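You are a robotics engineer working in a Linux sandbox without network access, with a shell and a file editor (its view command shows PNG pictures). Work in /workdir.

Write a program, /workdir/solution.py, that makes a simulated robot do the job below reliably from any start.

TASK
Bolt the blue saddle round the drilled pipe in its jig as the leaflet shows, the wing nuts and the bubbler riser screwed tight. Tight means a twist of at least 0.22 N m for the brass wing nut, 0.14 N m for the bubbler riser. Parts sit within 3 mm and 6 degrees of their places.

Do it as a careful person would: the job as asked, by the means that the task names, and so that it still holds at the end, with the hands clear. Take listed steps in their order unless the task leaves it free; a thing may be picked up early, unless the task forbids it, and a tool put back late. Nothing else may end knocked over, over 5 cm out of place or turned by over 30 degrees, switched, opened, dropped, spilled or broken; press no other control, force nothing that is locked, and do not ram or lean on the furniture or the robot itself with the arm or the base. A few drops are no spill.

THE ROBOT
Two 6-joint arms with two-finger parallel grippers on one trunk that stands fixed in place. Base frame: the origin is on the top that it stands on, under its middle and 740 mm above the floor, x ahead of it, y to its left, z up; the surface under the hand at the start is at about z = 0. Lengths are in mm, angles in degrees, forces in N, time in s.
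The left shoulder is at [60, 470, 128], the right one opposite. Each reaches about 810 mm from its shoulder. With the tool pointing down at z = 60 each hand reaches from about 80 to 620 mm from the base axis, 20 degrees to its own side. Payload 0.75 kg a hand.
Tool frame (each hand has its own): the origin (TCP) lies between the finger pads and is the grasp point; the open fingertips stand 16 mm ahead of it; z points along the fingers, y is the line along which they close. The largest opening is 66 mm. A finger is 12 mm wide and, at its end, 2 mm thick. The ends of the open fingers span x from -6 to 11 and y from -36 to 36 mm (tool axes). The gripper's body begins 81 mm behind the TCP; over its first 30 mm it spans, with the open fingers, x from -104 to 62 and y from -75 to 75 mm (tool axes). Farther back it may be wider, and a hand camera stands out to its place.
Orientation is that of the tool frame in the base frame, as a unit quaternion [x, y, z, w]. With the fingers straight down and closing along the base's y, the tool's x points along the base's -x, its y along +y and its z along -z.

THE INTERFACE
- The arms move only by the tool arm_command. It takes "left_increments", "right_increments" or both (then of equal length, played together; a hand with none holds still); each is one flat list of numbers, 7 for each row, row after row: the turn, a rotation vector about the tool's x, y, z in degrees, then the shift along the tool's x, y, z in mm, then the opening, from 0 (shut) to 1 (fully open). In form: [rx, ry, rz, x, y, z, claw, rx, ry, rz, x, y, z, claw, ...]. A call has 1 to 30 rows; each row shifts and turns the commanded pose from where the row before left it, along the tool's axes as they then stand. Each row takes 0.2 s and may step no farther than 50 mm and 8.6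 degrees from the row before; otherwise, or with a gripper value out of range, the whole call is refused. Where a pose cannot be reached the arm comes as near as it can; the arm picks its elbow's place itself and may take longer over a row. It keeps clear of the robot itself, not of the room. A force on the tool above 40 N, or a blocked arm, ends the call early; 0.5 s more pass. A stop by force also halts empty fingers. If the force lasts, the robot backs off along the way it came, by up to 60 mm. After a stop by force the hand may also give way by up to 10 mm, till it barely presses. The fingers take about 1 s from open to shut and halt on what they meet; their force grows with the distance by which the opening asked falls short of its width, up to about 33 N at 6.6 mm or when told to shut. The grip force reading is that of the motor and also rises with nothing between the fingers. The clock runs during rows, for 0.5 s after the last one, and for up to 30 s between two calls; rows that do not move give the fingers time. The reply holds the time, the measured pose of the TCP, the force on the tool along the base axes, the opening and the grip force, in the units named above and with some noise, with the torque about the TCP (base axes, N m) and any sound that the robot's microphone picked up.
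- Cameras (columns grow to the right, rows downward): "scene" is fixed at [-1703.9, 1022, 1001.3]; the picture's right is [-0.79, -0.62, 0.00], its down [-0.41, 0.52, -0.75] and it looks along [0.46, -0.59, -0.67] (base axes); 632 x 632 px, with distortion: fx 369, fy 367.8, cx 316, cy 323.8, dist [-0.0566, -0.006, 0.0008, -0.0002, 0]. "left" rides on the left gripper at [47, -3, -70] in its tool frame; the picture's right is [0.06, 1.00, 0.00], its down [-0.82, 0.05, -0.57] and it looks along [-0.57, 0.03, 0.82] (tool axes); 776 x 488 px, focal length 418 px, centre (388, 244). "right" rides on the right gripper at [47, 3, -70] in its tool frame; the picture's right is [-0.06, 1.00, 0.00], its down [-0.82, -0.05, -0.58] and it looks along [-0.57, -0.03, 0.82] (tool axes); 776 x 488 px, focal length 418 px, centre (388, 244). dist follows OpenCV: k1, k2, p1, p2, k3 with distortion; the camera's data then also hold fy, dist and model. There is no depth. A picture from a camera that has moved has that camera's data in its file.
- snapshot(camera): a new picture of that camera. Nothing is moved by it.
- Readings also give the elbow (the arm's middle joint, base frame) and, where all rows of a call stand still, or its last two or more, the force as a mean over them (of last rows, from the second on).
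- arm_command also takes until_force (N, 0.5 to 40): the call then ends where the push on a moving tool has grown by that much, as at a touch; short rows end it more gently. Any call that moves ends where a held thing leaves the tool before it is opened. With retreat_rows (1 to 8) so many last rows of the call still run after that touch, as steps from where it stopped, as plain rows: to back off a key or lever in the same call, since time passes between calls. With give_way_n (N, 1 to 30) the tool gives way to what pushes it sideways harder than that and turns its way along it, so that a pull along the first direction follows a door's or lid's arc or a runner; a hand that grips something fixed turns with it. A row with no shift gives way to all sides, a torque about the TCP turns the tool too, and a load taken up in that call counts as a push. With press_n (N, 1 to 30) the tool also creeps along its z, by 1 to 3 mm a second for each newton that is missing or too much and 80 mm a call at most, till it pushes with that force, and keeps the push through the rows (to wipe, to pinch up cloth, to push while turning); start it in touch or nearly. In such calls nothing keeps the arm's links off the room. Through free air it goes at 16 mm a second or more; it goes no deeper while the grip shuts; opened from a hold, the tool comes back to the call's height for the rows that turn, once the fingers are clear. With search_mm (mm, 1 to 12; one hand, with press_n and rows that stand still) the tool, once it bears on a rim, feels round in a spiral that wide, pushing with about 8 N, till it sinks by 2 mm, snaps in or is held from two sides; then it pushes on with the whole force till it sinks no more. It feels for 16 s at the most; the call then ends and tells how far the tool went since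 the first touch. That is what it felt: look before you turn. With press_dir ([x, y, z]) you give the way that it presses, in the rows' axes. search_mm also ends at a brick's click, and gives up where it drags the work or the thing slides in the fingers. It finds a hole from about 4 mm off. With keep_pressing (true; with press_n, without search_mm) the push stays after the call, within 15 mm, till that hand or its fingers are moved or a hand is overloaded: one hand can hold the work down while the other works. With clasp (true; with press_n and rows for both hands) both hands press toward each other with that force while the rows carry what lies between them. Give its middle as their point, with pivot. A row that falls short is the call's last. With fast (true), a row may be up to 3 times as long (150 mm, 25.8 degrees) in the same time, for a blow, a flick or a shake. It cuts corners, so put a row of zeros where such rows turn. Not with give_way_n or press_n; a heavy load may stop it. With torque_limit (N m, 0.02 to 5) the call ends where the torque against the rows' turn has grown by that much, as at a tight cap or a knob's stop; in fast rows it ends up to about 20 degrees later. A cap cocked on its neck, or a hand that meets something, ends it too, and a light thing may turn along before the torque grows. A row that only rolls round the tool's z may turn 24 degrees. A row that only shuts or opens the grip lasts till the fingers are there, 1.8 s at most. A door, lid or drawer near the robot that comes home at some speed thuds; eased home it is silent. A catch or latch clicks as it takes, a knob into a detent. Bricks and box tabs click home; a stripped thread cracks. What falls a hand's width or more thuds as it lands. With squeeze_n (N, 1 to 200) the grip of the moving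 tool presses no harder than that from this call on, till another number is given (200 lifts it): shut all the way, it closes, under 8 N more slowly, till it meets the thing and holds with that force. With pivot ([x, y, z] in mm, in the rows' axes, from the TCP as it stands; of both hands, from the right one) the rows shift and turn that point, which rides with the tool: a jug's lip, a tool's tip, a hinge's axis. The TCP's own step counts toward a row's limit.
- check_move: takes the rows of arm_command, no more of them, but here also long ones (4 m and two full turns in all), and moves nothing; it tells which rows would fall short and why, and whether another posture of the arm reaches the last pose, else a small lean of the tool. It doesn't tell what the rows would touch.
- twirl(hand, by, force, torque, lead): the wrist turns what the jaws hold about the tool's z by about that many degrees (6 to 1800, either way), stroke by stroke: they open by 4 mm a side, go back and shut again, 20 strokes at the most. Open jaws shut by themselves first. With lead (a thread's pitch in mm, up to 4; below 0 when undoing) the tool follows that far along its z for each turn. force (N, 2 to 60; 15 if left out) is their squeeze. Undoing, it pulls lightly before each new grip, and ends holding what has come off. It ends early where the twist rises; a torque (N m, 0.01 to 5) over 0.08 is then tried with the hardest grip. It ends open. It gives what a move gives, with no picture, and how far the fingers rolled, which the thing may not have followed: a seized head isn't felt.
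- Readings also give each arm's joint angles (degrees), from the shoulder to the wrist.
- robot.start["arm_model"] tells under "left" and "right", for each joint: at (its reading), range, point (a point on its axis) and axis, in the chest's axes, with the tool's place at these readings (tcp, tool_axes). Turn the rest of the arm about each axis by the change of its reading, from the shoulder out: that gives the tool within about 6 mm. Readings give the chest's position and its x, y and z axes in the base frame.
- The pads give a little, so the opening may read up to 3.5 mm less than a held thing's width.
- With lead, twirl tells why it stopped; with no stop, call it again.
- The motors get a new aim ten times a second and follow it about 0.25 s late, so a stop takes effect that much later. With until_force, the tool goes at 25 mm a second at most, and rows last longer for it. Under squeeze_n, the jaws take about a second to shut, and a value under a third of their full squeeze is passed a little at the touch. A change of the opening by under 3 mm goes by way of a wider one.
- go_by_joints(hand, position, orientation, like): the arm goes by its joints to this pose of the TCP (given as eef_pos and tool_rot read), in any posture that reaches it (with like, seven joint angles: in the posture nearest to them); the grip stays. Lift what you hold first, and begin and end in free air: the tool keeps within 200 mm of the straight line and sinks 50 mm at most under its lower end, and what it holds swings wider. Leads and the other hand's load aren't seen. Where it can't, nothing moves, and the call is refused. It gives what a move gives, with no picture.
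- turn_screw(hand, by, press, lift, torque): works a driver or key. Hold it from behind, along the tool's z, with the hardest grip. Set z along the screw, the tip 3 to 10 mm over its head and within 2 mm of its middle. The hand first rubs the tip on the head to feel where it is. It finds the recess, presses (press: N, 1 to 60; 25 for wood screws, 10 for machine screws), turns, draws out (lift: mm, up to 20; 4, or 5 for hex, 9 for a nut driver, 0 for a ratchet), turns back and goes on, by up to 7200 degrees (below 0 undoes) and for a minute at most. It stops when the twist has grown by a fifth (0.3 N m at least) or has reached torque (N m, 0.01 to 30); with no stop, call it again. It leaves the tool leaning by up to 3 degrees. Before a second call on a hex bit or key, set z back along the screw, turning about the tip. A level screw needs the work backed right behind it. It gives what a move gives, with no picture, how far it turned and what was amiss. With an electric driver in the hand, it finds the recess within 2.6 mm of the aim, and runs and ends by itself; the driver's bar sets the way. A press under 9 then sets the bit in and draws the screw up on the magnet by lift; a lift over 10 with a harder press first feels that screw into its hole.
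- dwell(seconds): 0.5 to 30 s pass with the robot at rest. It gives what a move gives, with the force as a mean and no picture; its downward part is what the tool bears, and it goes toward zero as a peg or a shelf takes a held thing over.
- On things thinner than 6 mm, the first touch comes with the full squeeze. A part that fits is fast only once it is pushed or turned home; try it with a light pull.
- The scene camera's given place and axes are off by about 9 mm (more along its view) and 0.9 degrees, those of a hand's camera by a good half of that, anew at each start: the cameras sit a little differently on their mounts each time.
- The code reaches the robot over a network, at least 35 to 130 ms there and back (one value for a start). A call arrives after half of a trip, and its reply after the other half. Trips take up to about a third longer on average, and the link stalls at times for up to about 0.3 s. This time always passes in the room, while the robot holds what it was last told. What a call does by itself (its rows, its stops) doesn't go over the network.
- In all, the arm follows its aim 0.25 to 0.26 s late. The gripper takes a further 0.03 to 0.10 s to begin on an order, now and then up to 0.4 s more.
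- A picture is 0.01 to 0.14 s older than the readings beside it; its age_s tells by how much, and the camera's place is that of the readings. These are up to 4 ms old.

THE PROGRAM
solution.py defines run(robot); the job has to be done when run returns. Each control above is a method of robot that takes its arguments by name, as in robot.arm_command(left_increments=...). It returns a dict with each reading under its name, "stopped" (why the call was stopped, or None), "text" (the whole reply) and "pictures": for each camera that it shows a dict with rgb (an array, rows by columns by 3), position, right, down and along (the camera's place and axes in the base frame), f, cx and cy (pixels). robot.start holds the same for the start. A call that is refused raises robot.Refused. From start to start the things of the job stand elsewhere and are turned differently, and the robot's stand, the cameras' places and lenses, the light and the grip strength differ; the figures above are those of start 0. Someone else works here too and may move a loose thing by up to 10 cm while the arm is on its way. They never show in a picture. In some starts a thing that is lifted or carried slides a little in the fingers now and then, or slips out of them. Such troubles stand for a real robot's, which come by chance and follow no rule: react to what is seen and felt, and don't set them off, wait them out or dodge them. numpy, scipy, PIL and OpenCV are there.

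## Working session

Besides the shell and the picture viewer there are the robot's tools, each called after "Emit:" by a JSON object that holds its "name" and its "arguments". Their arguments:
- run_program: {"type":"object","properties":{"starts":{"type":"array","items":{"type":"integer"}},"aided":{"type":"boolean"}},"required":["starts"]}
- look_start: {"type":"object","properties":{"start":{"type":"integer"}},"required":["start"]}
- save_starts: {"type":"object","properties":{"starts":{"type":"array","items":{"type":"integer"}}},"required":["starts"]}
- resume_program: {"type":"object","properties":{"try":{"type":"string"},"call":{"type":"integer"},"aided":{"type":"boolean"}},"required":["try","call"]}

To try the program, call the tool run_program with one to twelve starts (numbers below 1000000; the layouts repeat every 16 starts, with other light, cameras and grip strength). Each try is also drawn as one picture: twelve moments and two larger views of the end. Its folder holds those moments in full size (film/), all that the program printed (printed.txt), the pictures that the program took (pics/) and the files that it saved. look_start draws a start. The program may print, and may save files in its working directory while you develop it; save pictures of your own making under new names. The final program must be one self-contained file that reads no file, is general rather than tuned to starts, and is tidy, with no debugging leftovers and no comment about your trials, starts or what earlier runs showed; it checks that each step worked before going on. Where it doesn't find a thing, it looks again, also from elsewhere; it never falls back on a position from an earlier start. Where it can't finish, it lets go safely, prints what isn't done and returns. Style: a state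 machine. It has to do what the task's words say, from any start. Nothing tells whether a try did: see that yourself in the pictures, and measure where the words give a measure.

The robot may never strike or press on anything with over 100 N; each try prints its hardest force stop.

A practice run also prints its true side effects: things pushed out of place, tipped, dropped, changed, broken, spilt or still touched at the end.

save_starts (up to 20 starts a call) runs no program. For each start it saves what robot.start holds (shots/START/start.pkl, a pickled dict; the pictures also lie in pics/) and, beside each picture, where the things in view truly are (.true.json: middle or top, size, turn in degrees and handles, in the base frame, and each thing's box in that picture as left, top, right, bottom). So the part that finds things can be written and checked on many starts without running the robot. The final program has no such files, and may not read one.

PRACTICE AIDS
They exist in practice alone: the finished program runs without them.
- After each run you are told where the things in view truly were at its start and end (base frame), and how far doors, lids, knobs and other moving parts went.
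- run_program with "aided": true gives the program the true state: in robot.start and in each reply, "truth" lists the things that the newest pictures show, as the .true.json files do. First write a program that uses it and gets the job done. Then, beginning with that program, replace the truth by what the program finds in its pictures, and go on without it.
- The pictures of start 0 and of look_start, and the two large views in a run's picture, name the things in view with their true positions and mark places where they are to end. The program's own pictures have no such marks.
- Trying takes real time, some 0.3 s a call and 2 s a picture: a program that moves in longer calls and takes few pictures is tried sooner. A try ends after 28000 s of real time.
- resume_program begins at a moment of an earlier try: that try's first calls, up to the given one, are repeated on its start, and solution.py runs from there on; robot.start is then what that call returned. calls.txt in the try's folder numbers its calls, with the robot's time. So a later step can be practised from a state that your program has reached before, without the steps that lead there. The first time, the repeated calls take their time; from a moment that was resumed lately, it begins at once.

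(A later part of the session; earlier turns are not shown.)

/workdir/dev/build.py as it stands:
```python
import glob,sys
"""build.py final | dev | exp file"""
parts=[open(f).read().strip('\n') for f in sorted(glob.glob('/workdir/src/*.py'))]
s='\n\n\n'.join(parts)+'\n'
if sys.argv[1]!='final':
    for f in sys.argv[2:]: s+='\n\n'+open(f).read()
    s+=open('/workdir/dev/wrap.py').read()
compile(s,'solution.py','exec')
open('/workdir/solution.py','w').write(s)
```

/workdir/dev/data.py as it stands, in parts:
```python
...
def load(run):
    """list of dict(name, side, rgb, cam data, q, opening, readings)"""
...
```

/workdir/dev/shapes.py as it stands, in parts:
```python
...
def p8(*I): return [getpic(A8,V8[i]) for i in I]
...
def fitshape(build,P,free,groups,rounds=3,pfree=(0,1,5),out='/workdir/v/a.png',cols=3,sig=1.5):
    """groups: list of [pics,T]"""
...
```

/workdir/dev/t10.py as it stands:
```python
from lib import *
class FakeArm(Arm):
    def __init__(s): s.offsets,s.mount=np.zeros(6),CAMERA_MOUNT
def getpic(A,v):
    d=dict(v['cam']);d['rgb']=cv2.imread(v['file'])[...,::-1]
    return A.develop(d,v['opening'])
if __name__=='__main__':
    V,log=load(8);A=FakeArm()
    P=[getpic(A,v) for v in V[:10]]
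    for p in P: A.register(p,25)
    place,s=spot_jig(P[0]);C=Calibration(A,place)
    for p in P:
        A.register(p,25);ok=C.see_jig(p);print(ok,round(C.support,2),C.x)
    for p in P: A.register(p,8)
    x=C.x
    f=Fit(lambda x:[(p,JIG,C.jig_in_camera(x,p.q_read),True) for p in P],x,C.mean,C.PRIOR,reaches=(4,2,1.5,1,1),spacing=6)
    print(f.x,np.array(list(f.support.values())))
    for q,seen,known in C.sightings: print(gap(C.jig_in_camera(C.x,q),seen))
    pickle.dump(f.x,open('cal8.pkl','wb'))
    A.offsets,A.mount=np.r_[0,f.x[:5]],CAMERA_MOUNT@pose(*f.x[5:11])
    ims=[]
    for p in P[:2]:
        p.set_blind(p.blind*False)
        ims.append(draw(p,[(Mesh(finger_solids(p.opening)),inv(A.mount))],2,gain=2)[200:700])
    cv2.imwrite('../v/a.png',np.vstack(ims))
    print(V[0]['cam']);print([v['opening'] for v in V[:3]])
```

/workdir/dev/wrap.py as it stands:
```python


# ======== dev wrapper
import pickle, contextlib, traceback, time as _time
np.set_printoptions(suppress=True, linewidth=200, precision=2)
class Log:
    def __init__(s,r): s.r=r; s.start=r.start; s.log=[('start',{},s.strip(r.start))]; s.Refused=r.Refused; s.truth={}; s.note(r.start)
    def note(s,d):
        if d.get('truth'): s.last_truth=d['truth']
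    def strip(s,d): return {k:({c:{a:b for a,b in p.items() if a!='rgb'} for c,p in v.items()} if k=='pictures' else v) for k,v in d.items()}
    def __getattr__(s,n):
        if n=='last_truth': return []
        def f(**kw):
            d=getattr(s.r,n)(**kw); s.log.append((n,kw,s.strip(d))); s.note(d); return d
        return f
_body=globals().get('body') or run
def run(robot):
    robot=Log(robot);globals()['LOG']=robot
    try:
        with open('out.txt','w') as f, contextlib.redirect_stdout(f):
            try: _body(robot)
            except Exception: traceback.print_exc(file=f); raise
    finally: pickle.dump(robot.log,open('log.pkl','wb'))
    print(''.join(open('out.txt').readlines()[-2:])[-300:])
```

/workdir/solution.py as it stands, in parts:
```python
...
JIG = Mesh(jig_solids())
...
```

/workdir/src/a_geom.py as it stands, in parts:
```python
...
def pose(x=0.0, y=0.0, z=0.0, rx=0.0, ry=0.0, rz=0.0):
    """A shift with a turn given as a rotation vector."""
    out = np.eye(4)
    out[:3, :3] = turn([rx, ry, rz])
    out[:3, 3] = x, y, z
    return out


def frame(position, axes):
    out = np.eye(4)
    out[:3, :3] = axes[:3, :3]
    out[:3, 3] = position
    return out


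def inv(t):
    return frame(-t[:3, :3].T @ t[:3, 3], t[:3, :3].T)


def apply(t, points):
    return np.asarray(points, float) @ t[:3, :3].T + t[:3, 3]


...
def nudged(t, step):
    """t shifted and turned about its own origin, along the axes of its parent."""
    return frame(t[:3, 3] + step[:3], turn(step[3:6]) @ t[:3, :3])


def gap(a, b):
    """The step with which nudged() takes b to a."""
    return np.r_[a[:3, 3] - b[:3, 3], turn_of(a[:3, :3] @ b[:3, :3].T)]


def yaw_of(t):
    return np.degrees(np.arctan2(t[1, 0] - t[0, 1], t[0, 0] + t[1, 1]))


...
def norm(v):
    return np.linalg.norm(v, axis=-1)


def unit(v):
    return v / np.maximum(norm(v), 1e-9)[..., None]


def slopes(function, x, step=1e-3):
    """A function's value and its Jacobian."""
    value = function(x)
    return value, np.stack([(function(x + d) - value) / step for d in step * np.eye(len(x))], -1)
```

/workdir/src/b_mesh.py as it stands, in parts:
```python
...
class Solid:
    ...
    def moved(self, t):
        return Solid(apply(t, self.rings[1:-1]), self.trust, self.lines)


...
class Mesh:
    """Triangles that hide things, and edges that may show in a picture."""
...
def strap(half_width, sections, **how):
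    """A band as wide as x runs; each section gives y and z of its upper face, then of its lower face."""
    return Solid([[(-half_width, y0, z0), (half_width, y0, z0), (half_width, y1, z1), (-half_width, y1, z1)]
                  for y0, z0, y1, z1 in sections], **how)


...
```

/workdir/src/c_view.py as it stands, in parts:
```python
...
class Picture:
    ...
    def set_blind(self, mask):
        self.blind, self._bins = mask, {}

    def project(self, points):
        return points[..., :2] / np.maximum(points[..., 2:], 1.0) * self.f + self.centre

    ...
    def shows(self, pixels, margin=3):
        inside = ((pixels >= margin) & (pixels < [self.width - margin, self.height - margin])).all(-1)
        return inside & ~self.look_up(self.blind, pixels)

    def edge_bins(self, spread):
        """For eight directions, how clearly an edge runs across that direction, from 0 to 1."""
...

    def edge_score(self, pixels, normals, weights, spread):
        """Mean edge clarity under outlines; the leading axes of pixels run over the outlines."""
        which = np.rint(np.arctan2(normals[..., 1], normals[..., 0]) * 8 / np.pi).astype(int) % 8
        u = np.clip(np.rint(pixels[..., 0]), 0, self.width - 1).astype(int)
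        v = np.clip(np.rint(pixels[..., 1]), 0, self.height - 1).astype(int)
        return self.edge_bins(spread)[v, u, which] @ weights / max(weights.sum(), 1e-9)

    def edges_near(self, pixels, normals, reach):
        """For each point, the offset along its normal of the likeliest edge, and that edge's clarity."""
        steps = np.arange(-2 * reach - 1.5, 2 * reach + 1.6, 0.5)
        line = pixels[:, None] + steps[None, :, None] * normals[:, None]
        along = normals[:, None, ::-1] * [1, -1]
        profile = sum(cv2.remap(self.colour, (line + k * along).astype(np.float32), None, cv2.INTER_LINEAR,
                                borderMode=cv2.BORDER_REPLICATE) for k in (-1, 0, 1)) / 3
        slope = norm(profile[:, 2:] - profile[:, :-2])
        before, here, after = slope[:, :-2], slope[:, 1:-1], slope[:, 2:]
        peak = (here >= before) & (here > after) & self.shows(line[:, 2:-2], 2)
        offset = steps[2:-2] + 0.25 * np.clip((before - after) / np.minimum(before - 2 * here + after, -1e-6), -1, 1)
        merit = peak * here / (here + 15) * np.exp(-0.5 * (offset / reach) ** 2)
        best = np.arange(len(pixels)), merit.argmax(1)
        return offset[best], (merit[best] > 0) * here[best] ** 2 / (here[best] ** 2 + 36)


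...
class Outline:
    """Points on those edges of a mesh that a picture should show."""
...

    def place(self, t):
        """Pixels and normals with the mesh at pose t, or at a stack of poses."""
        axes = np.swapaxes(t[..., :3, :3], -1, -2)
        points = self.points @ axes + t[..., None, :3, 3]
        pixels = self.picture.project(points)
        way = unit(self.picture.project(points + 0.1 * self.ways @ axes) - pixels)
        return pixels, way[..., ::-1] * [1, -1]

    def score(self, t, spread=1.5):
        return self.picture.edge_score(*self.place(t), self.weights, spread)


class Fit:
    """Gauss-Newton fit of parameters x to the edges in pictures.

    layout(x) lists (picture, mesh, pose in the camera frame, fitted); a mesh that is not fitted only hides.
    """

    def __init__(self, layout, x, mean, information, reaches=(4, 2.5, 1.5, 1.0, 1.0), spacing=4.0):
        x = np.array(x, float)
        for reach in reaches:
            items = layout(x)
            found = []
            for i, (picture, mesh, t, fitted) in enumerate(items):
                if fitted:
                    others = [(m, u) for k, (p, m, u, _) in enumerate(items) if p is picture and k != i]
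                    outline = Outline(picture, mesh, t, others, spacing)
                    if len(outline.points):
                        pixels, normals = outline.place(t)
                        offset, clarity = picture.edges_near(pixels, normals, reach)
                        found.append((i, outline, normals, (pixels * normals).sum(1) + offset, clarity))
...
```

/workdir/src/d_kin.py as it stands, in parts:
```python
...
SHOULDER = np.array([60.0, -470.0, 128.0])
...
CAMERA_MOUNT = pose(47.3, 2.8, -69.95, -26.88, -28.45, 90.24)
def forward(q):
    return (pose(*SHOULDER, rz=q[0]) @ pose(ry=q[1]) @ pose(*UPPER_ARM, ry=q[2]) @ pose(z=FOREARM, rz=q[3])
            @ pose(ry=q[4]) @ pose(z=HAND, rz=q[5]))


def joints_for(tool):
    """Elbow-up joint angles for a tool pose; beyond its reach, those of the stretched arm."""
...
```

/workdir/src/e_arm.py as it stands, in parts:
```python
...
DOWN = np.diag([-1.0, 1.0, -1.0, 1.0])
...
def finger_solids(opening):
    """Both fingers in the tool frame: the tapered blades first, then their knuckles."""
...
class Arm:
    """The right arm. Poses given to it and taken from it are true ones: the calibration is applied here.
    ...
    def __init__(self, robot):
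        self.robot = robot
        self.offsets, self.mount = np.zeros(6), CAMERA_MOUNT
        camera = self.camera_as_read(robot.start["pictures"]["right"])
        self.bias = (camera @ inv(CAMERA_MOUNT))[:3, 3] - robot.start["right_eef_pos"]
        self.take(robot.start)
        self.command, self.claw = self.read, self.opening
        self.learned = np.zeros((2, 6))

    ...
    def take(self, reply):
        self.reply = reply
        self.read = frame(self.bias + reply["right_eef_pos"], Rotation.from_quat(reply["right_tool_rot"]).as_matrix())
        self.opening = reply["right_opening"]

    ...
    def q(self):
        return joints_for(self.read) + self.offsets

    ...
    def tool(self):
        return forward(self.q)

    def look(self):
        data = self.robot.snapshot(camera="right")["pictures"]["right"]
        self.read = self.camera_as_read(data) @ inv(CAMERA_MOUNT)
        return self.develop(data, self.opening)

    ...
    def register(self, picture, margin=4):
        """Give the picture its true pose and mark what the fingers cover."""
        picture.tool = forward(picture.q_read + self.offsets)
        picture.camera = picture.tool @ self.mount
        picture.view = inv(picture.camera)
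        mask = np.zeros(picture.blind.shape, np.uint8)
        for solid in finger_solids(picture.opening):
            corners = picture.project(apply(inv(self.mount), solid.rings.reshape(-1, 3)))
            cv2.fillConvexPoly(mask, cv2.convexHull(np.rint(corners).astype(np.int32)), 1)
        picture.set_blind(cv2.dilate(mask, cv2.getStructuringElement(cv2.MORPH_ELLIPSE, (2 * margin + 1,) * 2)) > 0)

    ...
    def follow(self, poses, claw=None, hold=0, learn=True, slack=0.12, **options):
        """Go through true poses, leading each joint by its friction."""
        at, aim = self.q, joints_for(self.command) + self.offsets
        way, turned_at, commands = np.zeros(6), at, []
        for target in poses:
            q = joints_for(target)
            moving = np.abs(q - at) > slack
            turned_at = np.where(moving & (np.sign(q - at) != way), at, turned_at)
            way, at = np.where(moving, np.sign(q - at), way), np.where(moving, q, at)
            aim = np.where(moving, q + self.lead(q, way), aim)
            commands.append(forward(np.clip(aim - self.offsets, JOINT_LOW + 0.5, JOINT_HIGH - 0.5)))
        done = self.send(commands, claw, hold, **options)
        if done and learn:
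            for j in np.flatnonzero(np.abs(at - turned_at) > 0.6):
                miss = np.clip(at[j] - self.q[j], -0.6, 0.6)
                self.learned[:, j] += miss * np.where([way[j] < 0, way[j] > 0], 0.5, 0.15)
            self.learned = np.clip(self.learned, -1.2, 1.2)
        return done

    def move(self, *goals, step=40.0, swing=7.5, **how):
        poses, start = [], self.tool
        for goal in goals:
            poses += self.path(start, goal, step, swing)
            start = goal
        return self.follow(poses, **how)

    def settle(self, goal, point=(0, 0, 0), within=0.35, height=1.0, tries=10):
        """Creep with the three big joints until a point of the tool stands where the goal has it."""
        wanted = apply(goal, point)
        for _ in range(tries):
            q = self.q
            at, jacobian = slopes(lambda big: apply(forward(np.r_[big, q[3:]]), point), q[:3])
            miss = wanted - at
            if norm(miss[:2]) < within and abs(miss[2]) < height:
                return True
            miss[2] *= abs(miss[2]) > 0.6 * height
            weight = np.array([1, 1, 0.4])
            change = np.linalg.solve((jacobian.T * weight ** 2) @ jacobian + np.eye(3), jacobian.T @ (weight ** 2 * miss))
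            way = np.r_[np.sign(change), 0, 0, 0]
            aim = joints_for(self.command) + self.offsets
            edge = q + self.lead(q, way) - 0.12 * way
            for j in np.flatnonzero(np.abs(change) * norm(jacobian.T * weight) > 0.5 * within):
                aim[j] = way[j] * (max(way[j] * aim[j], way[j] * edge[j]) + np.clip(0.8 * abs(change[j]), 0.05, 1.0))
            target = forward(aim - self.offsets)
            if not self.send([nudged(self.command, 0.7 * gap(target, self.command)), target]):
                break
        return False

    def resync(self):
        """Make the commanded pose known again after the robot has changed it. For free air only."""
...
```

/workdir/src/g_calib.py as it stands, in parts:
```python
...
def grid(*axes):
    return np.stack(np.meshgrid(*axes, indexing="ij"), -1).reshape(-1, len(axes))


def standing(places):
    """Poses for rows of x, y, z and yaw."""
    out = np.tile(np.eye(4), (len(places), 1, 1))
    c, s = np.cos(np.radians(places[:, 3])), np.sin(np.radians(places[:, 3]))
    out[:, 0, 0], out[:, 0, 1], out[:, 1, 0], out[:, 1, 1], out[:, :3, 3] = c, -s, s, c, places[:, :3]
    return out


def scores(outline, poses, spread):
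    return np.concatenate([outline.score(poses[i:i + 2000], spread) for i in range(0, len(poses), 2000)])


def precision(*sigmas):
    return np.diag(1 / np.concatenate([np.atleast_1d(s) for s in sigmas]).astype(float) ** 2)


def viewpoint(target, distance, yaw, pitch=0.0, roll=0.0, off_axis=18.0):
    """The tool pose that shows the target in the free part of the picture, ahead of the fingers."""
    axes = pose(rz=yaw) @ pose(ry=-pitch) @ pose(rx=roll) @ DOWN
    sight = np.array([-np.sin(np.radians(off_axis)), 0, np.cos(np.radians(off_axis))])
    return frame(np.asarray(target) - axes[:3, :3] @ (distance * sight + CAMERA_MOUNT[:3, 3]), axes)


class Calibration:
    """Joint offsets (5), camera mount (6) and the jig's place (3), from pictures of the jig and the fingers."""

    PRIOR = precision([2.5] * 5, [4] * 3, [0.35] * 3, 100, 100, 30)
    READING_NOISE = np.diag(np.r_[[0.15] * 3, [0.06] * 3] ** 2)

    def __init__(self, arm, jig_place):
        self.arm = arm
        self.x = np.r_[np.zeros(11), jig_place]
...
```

View /workdir/v/b.png

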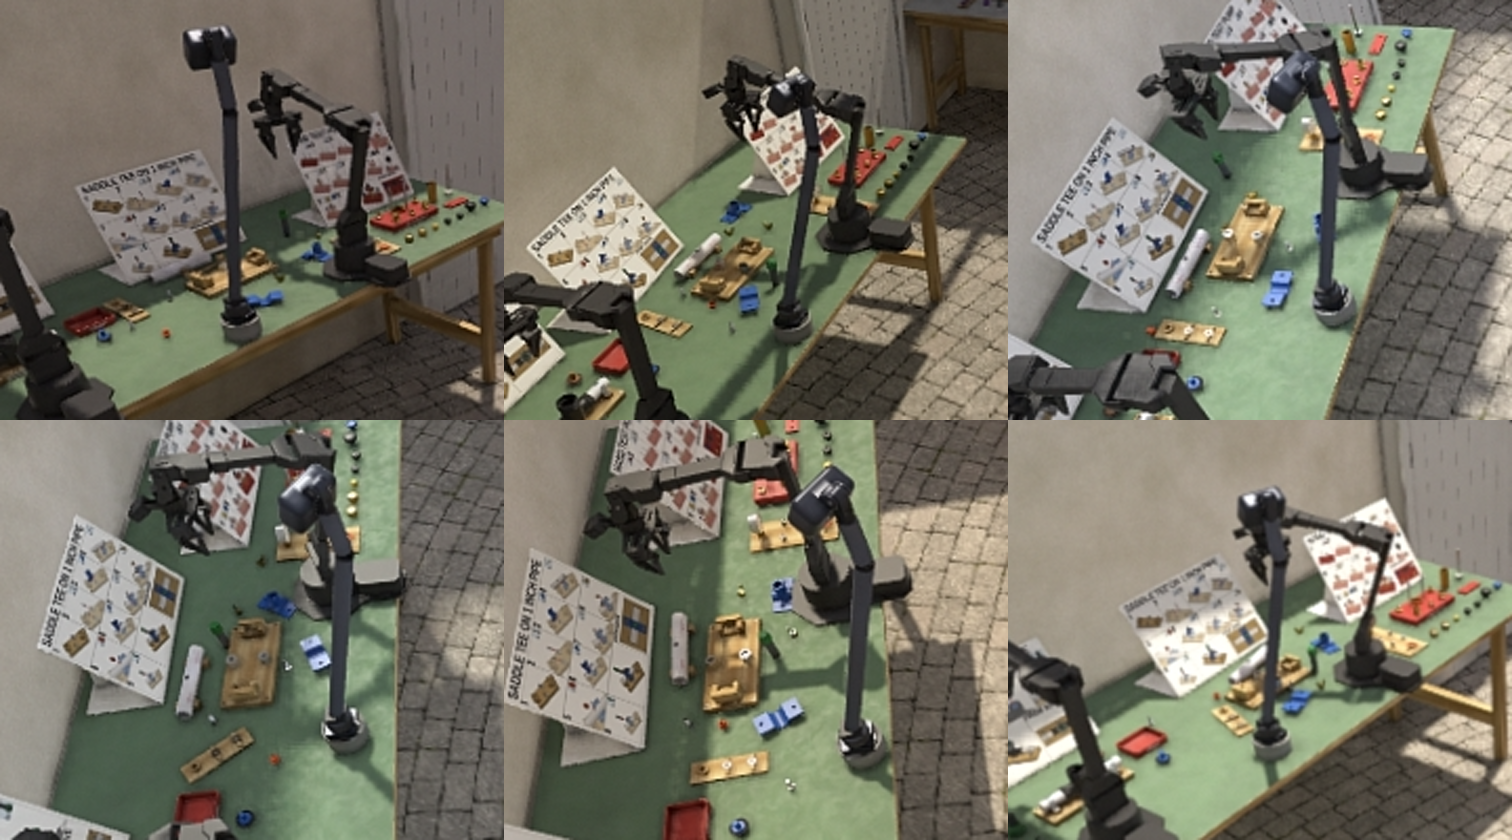

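```bash
cd /workdir/dev && cat > s5.py <<'E'
from shapes import *
def leaf(P):
    # x: away from the reader, foot at x=0
    return Mesh([strap(P['w'],[(0,P['z0']+P['t'],P['t'],P['z0']),(P['d'],P['h'],P['d']+P['t'],P['h']-P['t'])]).moved(pose(rz=-90))])
P=dict(w=210,z0=0,t=2,d=150,h=262)
a=p8(0,1,2,3,6,8,21,24,25,26,27)
best=[]
for d in range(100,200,10):
    P['d']=d;M=leaf(P)
    pl=grid(486+np.arange(-15,16,2),-236+np.arange(-10,11,2),[0],[-4,-3,-2])
    s=sum(scores(Outline(p,M,p.view@pose(486,-236,rz=-3)),p.view@standing(pl),3) for p in a)/len(a);best.append((s.max(),d,*pl[s.argmax()]))
b=max(best);print(b);P['d']=b[1]
P=fitshape(leaf,P,list(P),[[a,pose(b[2],b[3],rz=b[5])]],cols=4,sig=5)
E
python3 s5.py
```

```text
(np.float64(0.6458438880620201), 160, np.int64(491), np.int64(-236), np.int64(0), np.int64(-2))
rms 0.383 {'w': 210.3, 'z0': 0.91, 't': -0.0, 'd': 146.76, 'h': 257.24}
rms 0.457 {'w': 210.68, 'z0': 0.15, 't': -0.1, 'd': 147.64, 'h': 256.92}
rms 0.41 {'w': 211.04, 'z0': -0.33, 't': -0.03, 'd': 146.86, 'h': 255.15}
[ 492.47 -236.11   -0.      0.      0.     -1.94]
```

View /workdir/v/a.png

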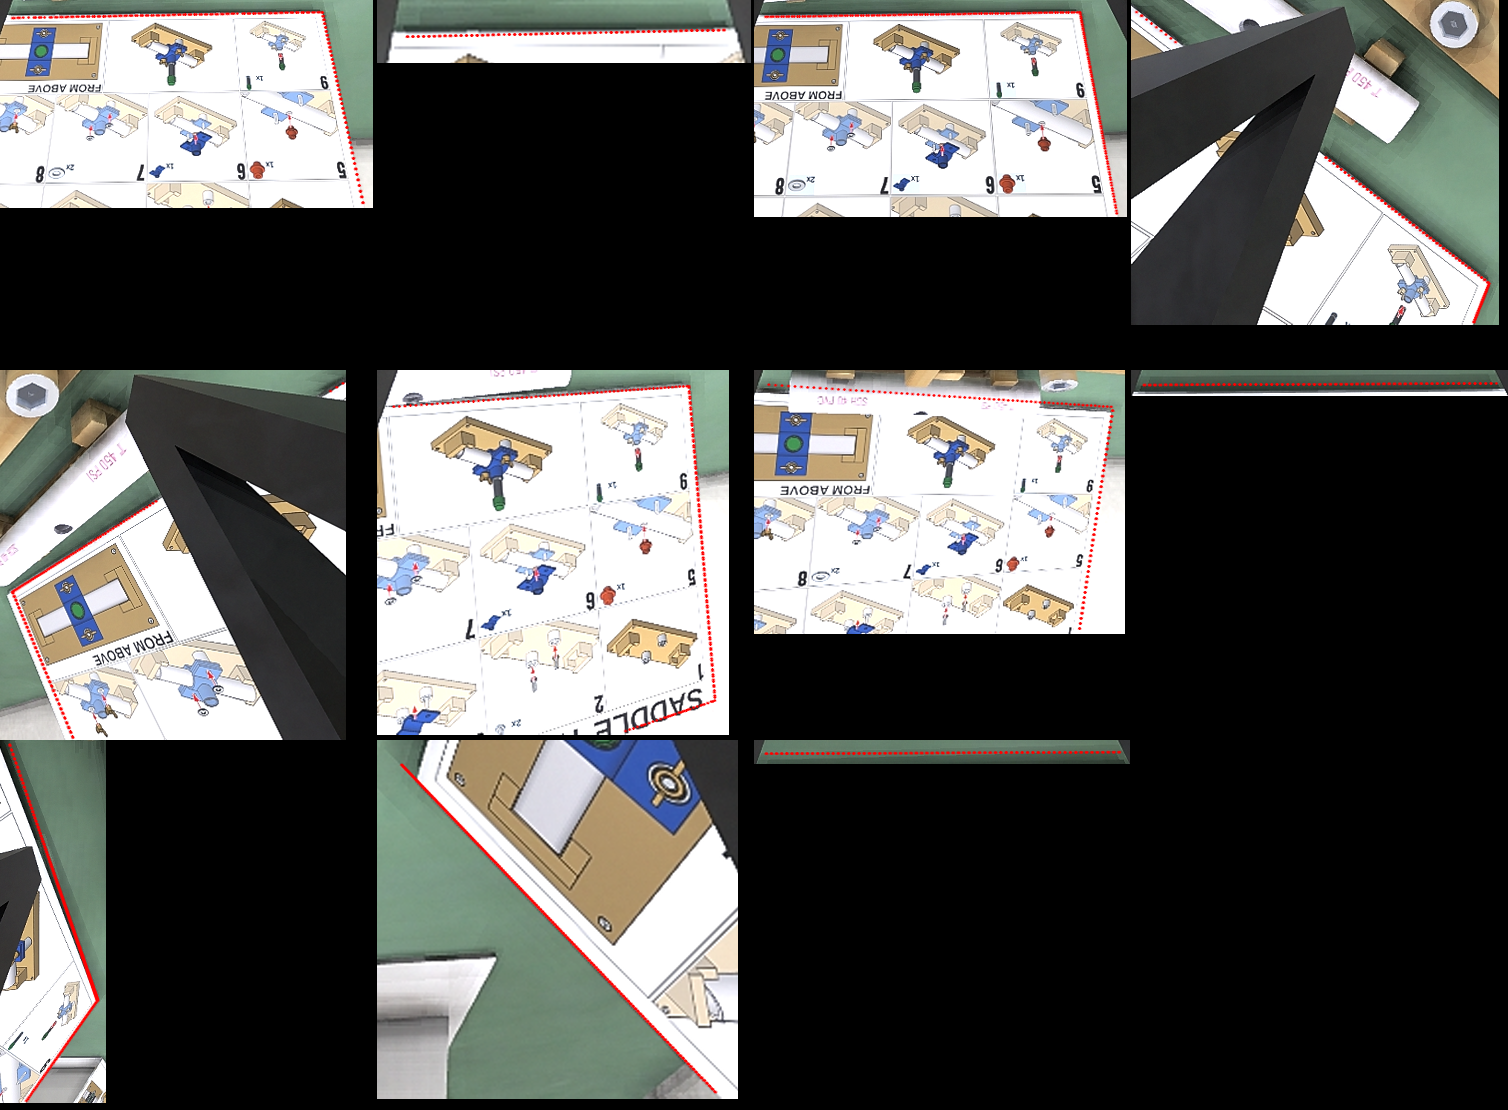

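```bash
cd /workdir && python3 - <<'E'
s=open('src/e_arm.py').read()
s=s.replace('''        self.offsets, self.mount = np.zeros(6), CAMERA_MOUNT
''','''        self.offsets, self.mount, self.base = np.zeros(6), CAMERA_MOUNT, np.eye(4)
''')
s=s.replace('''        return forward(self.q)

''','''        return self.base @ forward(self.q)

    def joints(self, tool):
        return joints_for(inv(self.base) @ tool)

''')
s=s.replace("picture.tool = forward(","picture.tool = self.base @ forward(")
s=s.replace("            q = joints_for(target)\n","            q = self.joints(target)\n")
s=s.replace("apply(forward(np.r_[big, q[3:]]), point)","apply(self.base @ forward(np.r_[big, q[3:]]), point)")
open('src/e_arm.py','w').write(s)
s=open('src/g_calib.py').read()
a=s.index('class Calibration')
s=s[:a]+'''def radial(azimuth, radius, height, pitch=0.0, spin=0.0):
    """A tool pose in polar terms about the shoulder; the fingers point outward by pitch."""
    return pose(*SHOULDER[:2], rz=azimuth) @ pose(radius, 0, height, ry=-pitch) @ pose(rz=spin) @ DOWN


class Calibration:
    """What the readings miss, from pictures of the jig and of the fingers.

    x holds five joint offsets, the camera's seat (6), the height and lean of the arm's base (3) and the jig's place (3).
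    """

    SIGMAS = np.r_[1.5, 1.5, [3] * 3, [6] * 3, [0.35] * 3, 1.5, 0.4, 0.4, 15, 15, 5]
    READING_NOISE = np.diag(np.r_[[0.15] * 3, [0.06] * 3] ** 2)

    def __init__(self, arm):
        self.arm = arm
        self.x, self.mean, self.information = np.zeros(17), np.zeros(17), precision(self.SIGMAS)
        self.covariance = np.linalg.inv(self.information)
        self.sightings = []

    @property
    def jig(self):
        return pose(*self.x[14:16], rz=self.x[16])

    @staticmethod
    def chain(x):
        """Joint offsets, camera seat and base."""
        base = pose(*SHOULDER + [0, 0, x[11]], *x[12:14]) @ pose(*-SHOULDER)
        return np.r_[0, x[:5]], CAMERA_MOUNT @ pose(*x[5:11]), base

    def jig_in_camera(self, x, q_read):
        offsets, mount, base = self.chain(x)
        return inv(base @ forward(q_read + offsets) @ mount) @ pose(*x[14:16], rz=x[16])

    def see_fingers(self, pictures):
        """The fingertips show where the camera sits on the hand."""
        meshes = [Mesh(finger_solids(p.opening)[:2]) for p in pictures]
        for picture in pictures:
            picture.set_blind(np.broadcast_to(np.arange(picture.height)[:, None] > 330, picture.blind.shape))
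        shifts = grid(*[np.arange(-16, 16.1, 1)] * 3)
        views = standing(np.c_[-shifts, np.zeros(len(shifts))]) @ inv(CAMERA_MOUNT)
        merit = sum(scores(Outline(p, m, inv(CAMERA_MOUNT), spacing=6), views, 4) for p, m in zip(pictures, meshes))
        prior = self.information[5:11, 5:11]
        fit = Fit(lambda x: [(p, m, inv(CAMERA_MOUNT @ pose(*x)), True) for p, m in zip(pictures, meshes)],
                  np.r_[shifts[merit.argmax()], 0, 0, 0], np.zeros(6), 10 * prior)
        if max(fit.support.values(), default=0) > 0.45:
            self.x[5:11] = self.mean[5:11] = fit.x
            self.information[5:11, 5:11] = precision([0.5, 0.5, 0.5, 0.25, 0.25, 0.25])
            self.solve()
        for picture in pictures:
            self.arm.register(picture)
        return fit

    def spot_jig(self, picture, near):
        """Look for the jig round a point of the table. Tells whether it was found."""
        blind = picture.blind
        picture.set_blind(np.zeros_like(blind))
        outline = Outline(picture, JIG, picture.view @ pose(*near), spacing=7)
        picture.set_blind(blind)
        places = grid(near[0] + np.arange(-140, 141, 5), near[1] + np.arange(-200, 201, 5), [0], np.arange(-44, 45, 4))
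        merit = scores(outline, picture.view @ standing(places), 4)
        self.x[14:] = self.mean[14:] = places[merit.argmax(), [0, 1, 3]]
        self.information[14:, 14:] = precision(60, 60, 15)
        return self.see_jig(picture, spotted=True)

    def see_jig(self, picture, hiders=(), spotted=False):
        """Take in a picture of the jig; hiders are (mesh, pose in the camera frame). Tells whether it was of use."""
        expected = self.jig_in_camera(self.x, picture.q_read)
        jacobian = slopes(lambda x: gap(self.jig_in_camera(x, picture.q_read), expected), self.x)[1]
        doubt = jacobian @ self.covariance @ jacobian.T + self.READING_NOISE
        outline = Outline(picture, JIG, expected, hiders, spacing=8)
        self.support = 0
        if len(outline.points) < 40:
            return False
        start, blur = np.zeros(6), np.sqrt(doubt[0, 0] + doubt[1, 1]) * picture.f / abs(expected[2, 3])
        if blur > 2.5 and not spotted:
            span, twist = min(3 * blur, 60) * expected[2, 3] / picture.f, min(3 * np.sqrt(doubt[5, 5]), 9)
            steps = grid(*[np.linspace(-span, span, 31)] * 2, [0], [0], [0], np.linspace(-twist, twist, 9))
            start = steps[scores(outline, np.array([nudged(expected, s) for s in steps]), 4).argmax()]
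        fit = Fit(lambda x: [(picture, JIG, nudged(expected, x), True)] + [(picture, *h, False) for h in hiders],
                  start, np.zeros(6), np.linalg.inv(doubt), (5, 4, 3, 2, 1.5, 1, 1) if blur > 2.5 else (2.5, 1.5, 1, 1))
        self.support = fit.support.get(0, 0)
        if self.support < 0.5 or fit.x @ np.linalg.solve(doubt, fit.x) > 100:
            return False
        unpulled = fit.x + np.linalg.solve(fit.information + 1e-6 * np.eye(6), np.linalg.solve(doubt, fit.x))
        known = np.linalg.inv(np.linalg.inv(0.15 * fit.information + 1e-6 * np.eye(6)) + self.READING_NOISE)
        self.sightings.append((picture.q_read, nudged(expected, unpulled), known))
        self.solve()
        self.arm.register(picture)
        return True

    def solve(self):
        for _ in range(2):
            information, pull = self.information.copy(), self.information @ (self.mean - self.x)
            for q_read, seen, known in self.sightings:
                miss, jacobian = slopes(lambda x: gap(self.jig_in_camera(x, q_read), seen), self.x)
                known = known / max(1.0, miss @ known @ miss / 20) if len(self.sightings) > 8 else known
                information += jacobian.T @ known @ jacobian
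                pull -= jacobian.T @ known @ miss
            self.covariance = np.linalg.inv(information)
            self.x = self.x + self.covariance @ pull
        self.arm.offsets, self.arm.mount, self.arm.base = self.chain(self.x)
'''
open('src/g_calib.py','w').write(s)
E
cd dev && sed -i 's/s.offsets,s.mount=np.zeros(6),CAMERA_MOUNT/s.offsets,s.mount,s.base=np.zeros(6),CAMERA_MOUNT,np.eye(4)/' t10.py && cat > t14.py <<'E'
from t10 import *
import time
V,log=load(8);A=FakeArm();P=[getpic(A,v) for v in V[:10]];C=Calibration(A);t=time.time()
f=C.see_fingers([P[0],P[2]]);print(f.x,f.support,time.time()-t)
print(C.spot_jig(P[0],[290,-190]),C.support,C.x,time.time()-t)
for p in P[1:]:
    A.register(p);ok=C.see_jig(p);print(ok,round(C.support,2),C.x)
print(np.sqrt(np.diag(C.covariance)),time.time()-t)
# coverage
SURVEY=[(50,190,330,-8),(80,190,330,-8),(76,390,320,0),(58,400,320,0),(35,380,320,0),(5,350,320,0),(-20,210,330,-8),(15,200,330,-8)]
p=P[0];X,Y=np.meshgrid(np.arange(-50,650,3),np.arange(300,-750,-3));pts=np.stack([X,Y,0*X],-1);cnt=0
for v in SURVEY:
    T=radial(*v);print(joints_for(T));c=apply(inv(T@CAMERA_MOUNT),pts);cnt=cnt+(p.shows(p.project(c))&(c[...,2]>0)&(norm(c)<560))
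im=cv2.applyColorMap((np.minimum(cnt,5)*50).astype(np.uint8),cv2.COLORMAP_JET)
cv2.rectangle(im,(40,57),(187,307),(255,255,255));cv2.imwrite('../v/a.png',cv2.resize(im,None,fx=2,fy=2))
E
python3 t14.py
```

```text
[-1.87  4.6  10.09  0.19 -0.1   0.22] {0: np.float64(0.8190152464652123), 1: np.float64(0.8326141955352594)} 8.11661696434021
True 0.888783996815931 [  -0.17   -0.15    0.53   -0.98   -0.08   -1.87    4.6    10.09    0.19   -0.09    0.23   -0.02    0.02    0.    300.87 -186.89   -0.38] 22.668023824691772
True 0.9 [  -0.12   -0.18    0.56   -1.06    0.5    -1.87    4.6    10.09    0.19   -0.09    0.23   -0.02    0.01    0.    301.15 -186.85   -0.96]
True 0.88 [  -0.37    0.18    0.41   -1.09   -0.5    -1.87    4.58   10.09    0.23   -0.06    0.24    0.05    0.05    0.01  300.79 -187.24   -0.04]
True 0.9 [  -0.09   -0.09    0.08   -0.79   -0.82   -1.78    4.7    10.2     0.14    0.08    0.33    0.07    0.22    0.23  302.77 -187.98    0.22]
True 0.93 [  -0.23   -0.15   -0.03   -0.65   -0.86   -1.98    4.73   10.16    0.2     0.14    0.41   -0.11    0.08    0.31  302.72 -188.86    0.21]
True 0.85 [  -0.17   -0.21   -0.02   -0.68   -0.81   -2.09    4.8    10.16    0.18    0.15    0.44   -0.08    0.02    0.28  303.24 -188.54    0.15]
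True 0.89 [  -0.24   -0.16   -0.03   -0.71   -0.72   -2.15    4.86   10.22    0.2     0.16    0.46   -0.11    0.03    0.31  303.23 -188.56    0.05]
True 0.87 [  -0.25   -0.03   -0.03   -0.8    -0.63   -2.23    4.83   10.24    0.21    0.16    0.47    0.09    0.08    0.27  303.19 -188.75   -0.05]
True 0.85 [  -0.22   -0.05   -0.03   -0.76   -0.75   -2.25    4.85   10.29    0.22    0.15    0.47    0.09    0.1     0.26  303.   -188.87    0.06]
True 0.84 [  -0.18    0.     -0.02   -0.8    -0.74   -2.3     4.78   10.3     0.22    0.16    0.48    0.5     0.12    0.26  302.83 -188.87    0.04]
[0.22 0.1  0.04 0.09 0.29 0.24 0.24 0.23 0.05 0.14 0.2  0.69 0.17 0.13 0.25 0.29 0.17] 27.425204038619995
[ 50.   -23.51  93.83  -0.   117.68  -0.  ]
[ 80.   -23.51  93.83   0.   117.68   0.  ]
[ 76.     9.66  59.59   0.   110.76  -0.  ]
[ 58.    12.06  56.19   0.   111.75   0.  ]
[ 35.     7.36  62.73   0.   109.91   0.  ]
[  5.     0.91  71.03   0.   108.06  -0.  ]
[-20.   -19.93  90.95  -0.   116.98  -0.  ]
[ 15.   -21.72  92.43   0.   117.3    0.  ]
```

View /workdir/v/a.png

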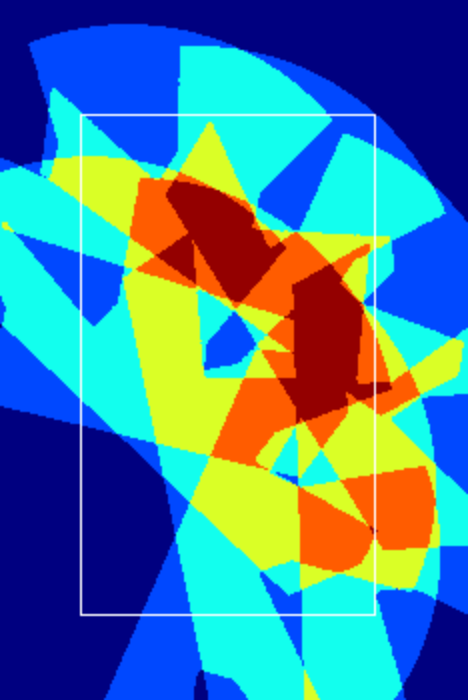

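```bash
cd /workdir && python3 - <<'E'
s=open('src/c_view.py').read()
a=s.index('    def edge_score');b=s.index('    def edges_near')
s=s[:a]+s[b:]
a=s.index('    def place(self, t)');b=s.index('class Fit')
s=s[:a]+'''    def place(self, t):
        """Pixels and normals with the mesh at pose t."""
        points = apply(t, self.points)
        pixels = self.picture.project(points)
        way = unit(self.picture.project(points + 0.1 * self.ways @ t[:3, :3].T) - pixels)
        return pixels, way[:, ::-1] * [1, -1]

    def sweep(self, t, shifts, spread):
        """Mean edge clarity under the outline at pose t, for each of many shifts along the camera's axes."""
        picture, normals = self.picture, self.place(t)[1]
        which = np.rint(np.arctan2(normals[:, 1], normals[:, 0]) * 8 / np.pi).astype(np.int32) % 8
        points, shifts = apply(t, self.points).astype(np.float32), np.asarray(shifts, np.float32)
        bins, weights = picture.edge_bins(spread).ravel(), np.float32(self.weights / max(self.weights.sum(), 1e-9))
        out = []
        for first in range(0, len(shifts), 400):
            x, y, z = (shifts[first:first + 400, k, None] + points[:, k] for k in range(3))
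            scale = picture.f / np.maximum(z, 1)
            u = np.clip(x * scale + float(picture.centre[0] + 0.5), 0, picture.width - 1).astype(np.int32)
            v = np.clip(y * scale + float(picture.centre[1] + 0.5), 0, picture.height - 1).astype(np.int32)
            out.append(bins.take((v * picture.width + u) * 8 + which) @ weights)
        return np.concatenate(out)

    def search(self, poses, shifts, spread):
        """The best of some poses under many shifts, and its score."""
        merit = np.array([self.sweep(t, shifts, spread) for t in poses])
        i, k = np.unravel_index(merit.argmax(), merit.shape)
        return pose(*shifts[k]) @ poses[i], merit[i, k]


'''+s[b:]
open('src/c_view.py','w').write(s)
s=open('src/g_calib.py').read()
a=s.index('def standing');b=s.index('def precision')
s=s[:a]+s[b:]
a=s.index('        shifts = grid(*[np.arange(-16');b=s.index('        for picture in pictures:\n            self.arm.register')
s=s[:a]+'''        shifts, nominal = grid(*[np.arange(-18, 18.1, 1)] * 3), inv(CAMERA_MOUNT)
        merit = sum(Outline(p, m, nominal, spacing=8).sweep(nominal, -shifts, 4) for p, m in zip(pictures, meshes))
        fit = Fit(lambda x: [(p, m, inv(CAMERA_MOUNT @ pose(*x)), True) for p, m in zip(pictures, meshes)],
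                  np.r_[shifts[merit.argmax()], 0, 0, 0], np.zeros(6), 10 * self.information[5:11, 5:11])
        if max(fit.support.values(), default=0) > 0.45:
            jacobian = slopes(lambda x: apply(inv(CAMERA_MOUNT @ pose(*x)), [4, 0, 10]), fit.x)[1]
            known = jacobian.T @ precision(0.2, 0.2, 0.35) @ jacobian
            self.information[5:11, 5:11] += known
            self.mean[5:11] = np.linalg.solve(self.information[5:11, 5:11], known @ fit.x)
            self.solve()
'''+s[b:]
a=s.index('        places = grid(near[0]');b=s.index('        self.information[14:, 14:]')
s=s[:a]+'''        shifts = grid(np.arange(-140, 141, 5), np.arange(-200, 201, 5), [0]) @ picture.camera[:3, :3]
        poses = [picture.view @ pose(*near, rz=yaw) for yaw in range(-44, 45, 4)]
        found = picture.camera @ outline.search(poses, shifts, 4)[0]
        self.x[14:] = self.mean[14:] = *found[:2, 3], yaw_of(found)
'''+s[b:]
a=s.index('            steps = grid(*[np.linspace(-span');b=s.index('        fit = Fit(lambda x: [(picture, JIG')
s=s[:a]+'''            poses = [nudged(expected, [0, 0, 0, 0, 0, a]) for a in np.linspace(-twist, twist, 9)]
            start = gap(outline.search(poses, grid(*[np.linspace(-span, span, 31)] * 2, [0]), 4)[0], expected)
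'''+s[b:]
s=s.replace("outline = Outline(picture, JIG, picture.view @ pose(*near), spacing=7)","outline = Outline(picture, JIG, picture.view @ pose(*near), spacing=10)")
open('src/g_calib.py','w').write(s)
E
cd dev && python3 t14.py | head -12 && cat > common.py <<'E'
def park_left(robot):
    r=robot.start
    if r['left_eef_pos'][1]<400:
        T=frame(r['left_eef_pos'],Rotation.from_quat(r['left_tool_rot']).as_matrix());rows=[];c=T
        for g in ([*T[:2,3],300],[300,450,300]):
            n=int(norm(g-c[:3,3])/45)+1;d=c[:3,:3].T@(g-c[:3,3])/n;rows+=[0,0,0,*map(float,d),1]*n;c=frame(g,c)
        robot.arm_command(left_increments=rows)
SURVEY=[(50,190,330,-8),(80,190,330,-8),(76,390,320,0),(60,400,320,0),(44,390,320,0),(24,370,320,0),(0,350,320,0),(-20,210,330,-8),(15,200,330,-8)]
TOUR=[(45,-15,0,230),(110,15,0,220),(170,0,10,200),(-60,15,-10,220),(-110,0,0,200),(10,25,15,280),(80,-5,-20,170)]
E
cat > x4.py <<'E'
def body(robot):
    park_left(robot)
    A=Arm(robot);A.resync();C=Calibration(A);P=[]
    A.move(frame([*A.tool[:2,3],330],A.tool))
    for v in SURVEY:
        A.move(radial(*v),hold=1);P.append(A.look())
    f=C.see_fingers([P[0],P[-1]]);print('fingers',f.x,f.support)
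    print(C.spot_jig(P[0],[290,-190]),C.support,C.x)
    for p in P[1:]:
        A.register(p);ok=C.see_jig(p);print(ok,round(C.support,2),C.x)
    for yaw,pitch,roll,d in TOUR:
        A.move(viewpoint(apply(C.jig,[0,0,30]),d,yaw,pitch,roll),claw=66,hold=1);p=A.look();ok=C.see_jig(p);print(ok,round(C.support,2),C.x)
    pickle.dump(C.x,open('cal.pkl','wb'));print('.');print('.')
E
cd .. && python3 dev/build.py exp dev/common.py dev/x4.py
```

```text
[-1.87  4.6  10.09  0.19 -0.1   0.22] {0: np.float64(0.8190152464652123), 1: np.float64(0.8326141955352594)} 1.2636940479278564
True 0.8871150890175119 [  -0.16   -0.14    0.74   -0.92   -0.08   -1.95    4.3    10.     -0.03    0.      0.01   -0.02    0.02    0.01  300.17 -186.32   -0.08] 2.5029683113098145
True 0.9 [  -0.11   -0.17    0.77   -1.      0.52   -1.95    4.31   10.01   -0.02    0.      0.01   -0.02    0.01    0.01  300.41 -186.25   -0.66]
True 0.87 [  -0.34    0.15    0.5    -1.     -0.26   -2.08    4.51   10.06    0.12    0.08    0.06   -0.      0.05    0.01  300.44 -187.26   -0.02]
True 0.89 [  -0.05   -0.13    0.06   -0.72   -0.6    -2.36    4.47   10.1     0.09    0.27    0.18    0.1     0.22    0.23  302.77 -188.38    0.21]
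True 0.93 [  -0.23   -0.15   -0.03   -0.63   -0.59   -2.46    4.58   10.08    0.15    0.33    0.23   -0.15    0.06    0.31  302.8  -189.      0.19]
True 0.85 [  -0.25   -0.14    0.     -0.7    -0.44   -2.48    4.59   10.14    0.14    0.35    0.24   -0.1    -0.01    0.26  303.08 -188.67    0.05]
True 0.89 [  -0.31   -0.11   -0.01   -0.72   -0.38   -2.5     4.66   10.21    0.17    0.35    0.25   -0.16    0.01    0.31  303.05 -188.69   -0.02]
True 0.87 [  -0.31   -0.     -0.02   -0.8    -0.29   -2.53    4.68   10.22    0.18    0.35    0.26    0.02    0.06    0.27  303.03 -188.81   -0.12]
True 0.85 [  -0.22   -0.05   -0.02   -0.75   -0.45   -2.52    4.72   10.29    0.19    0.33    0.25    0.05    0.1     0.26  302.96 -188.87    0.04]
True 0.84 [  -0.19   -0.01   -0.01   -0.78   -0.44   -2.54    4.71   10.28    0.2     0.34    0.26    0.42    0.12    0.26  302.84 -188.87    0.03]
[0.22 0.1  0.04 0.09 0.39 0.28 0.19 0.2  0.05 0.2  0.29 0.68 0.17 0.13 0.25 0.29 0.17] 5.682126998901367
```

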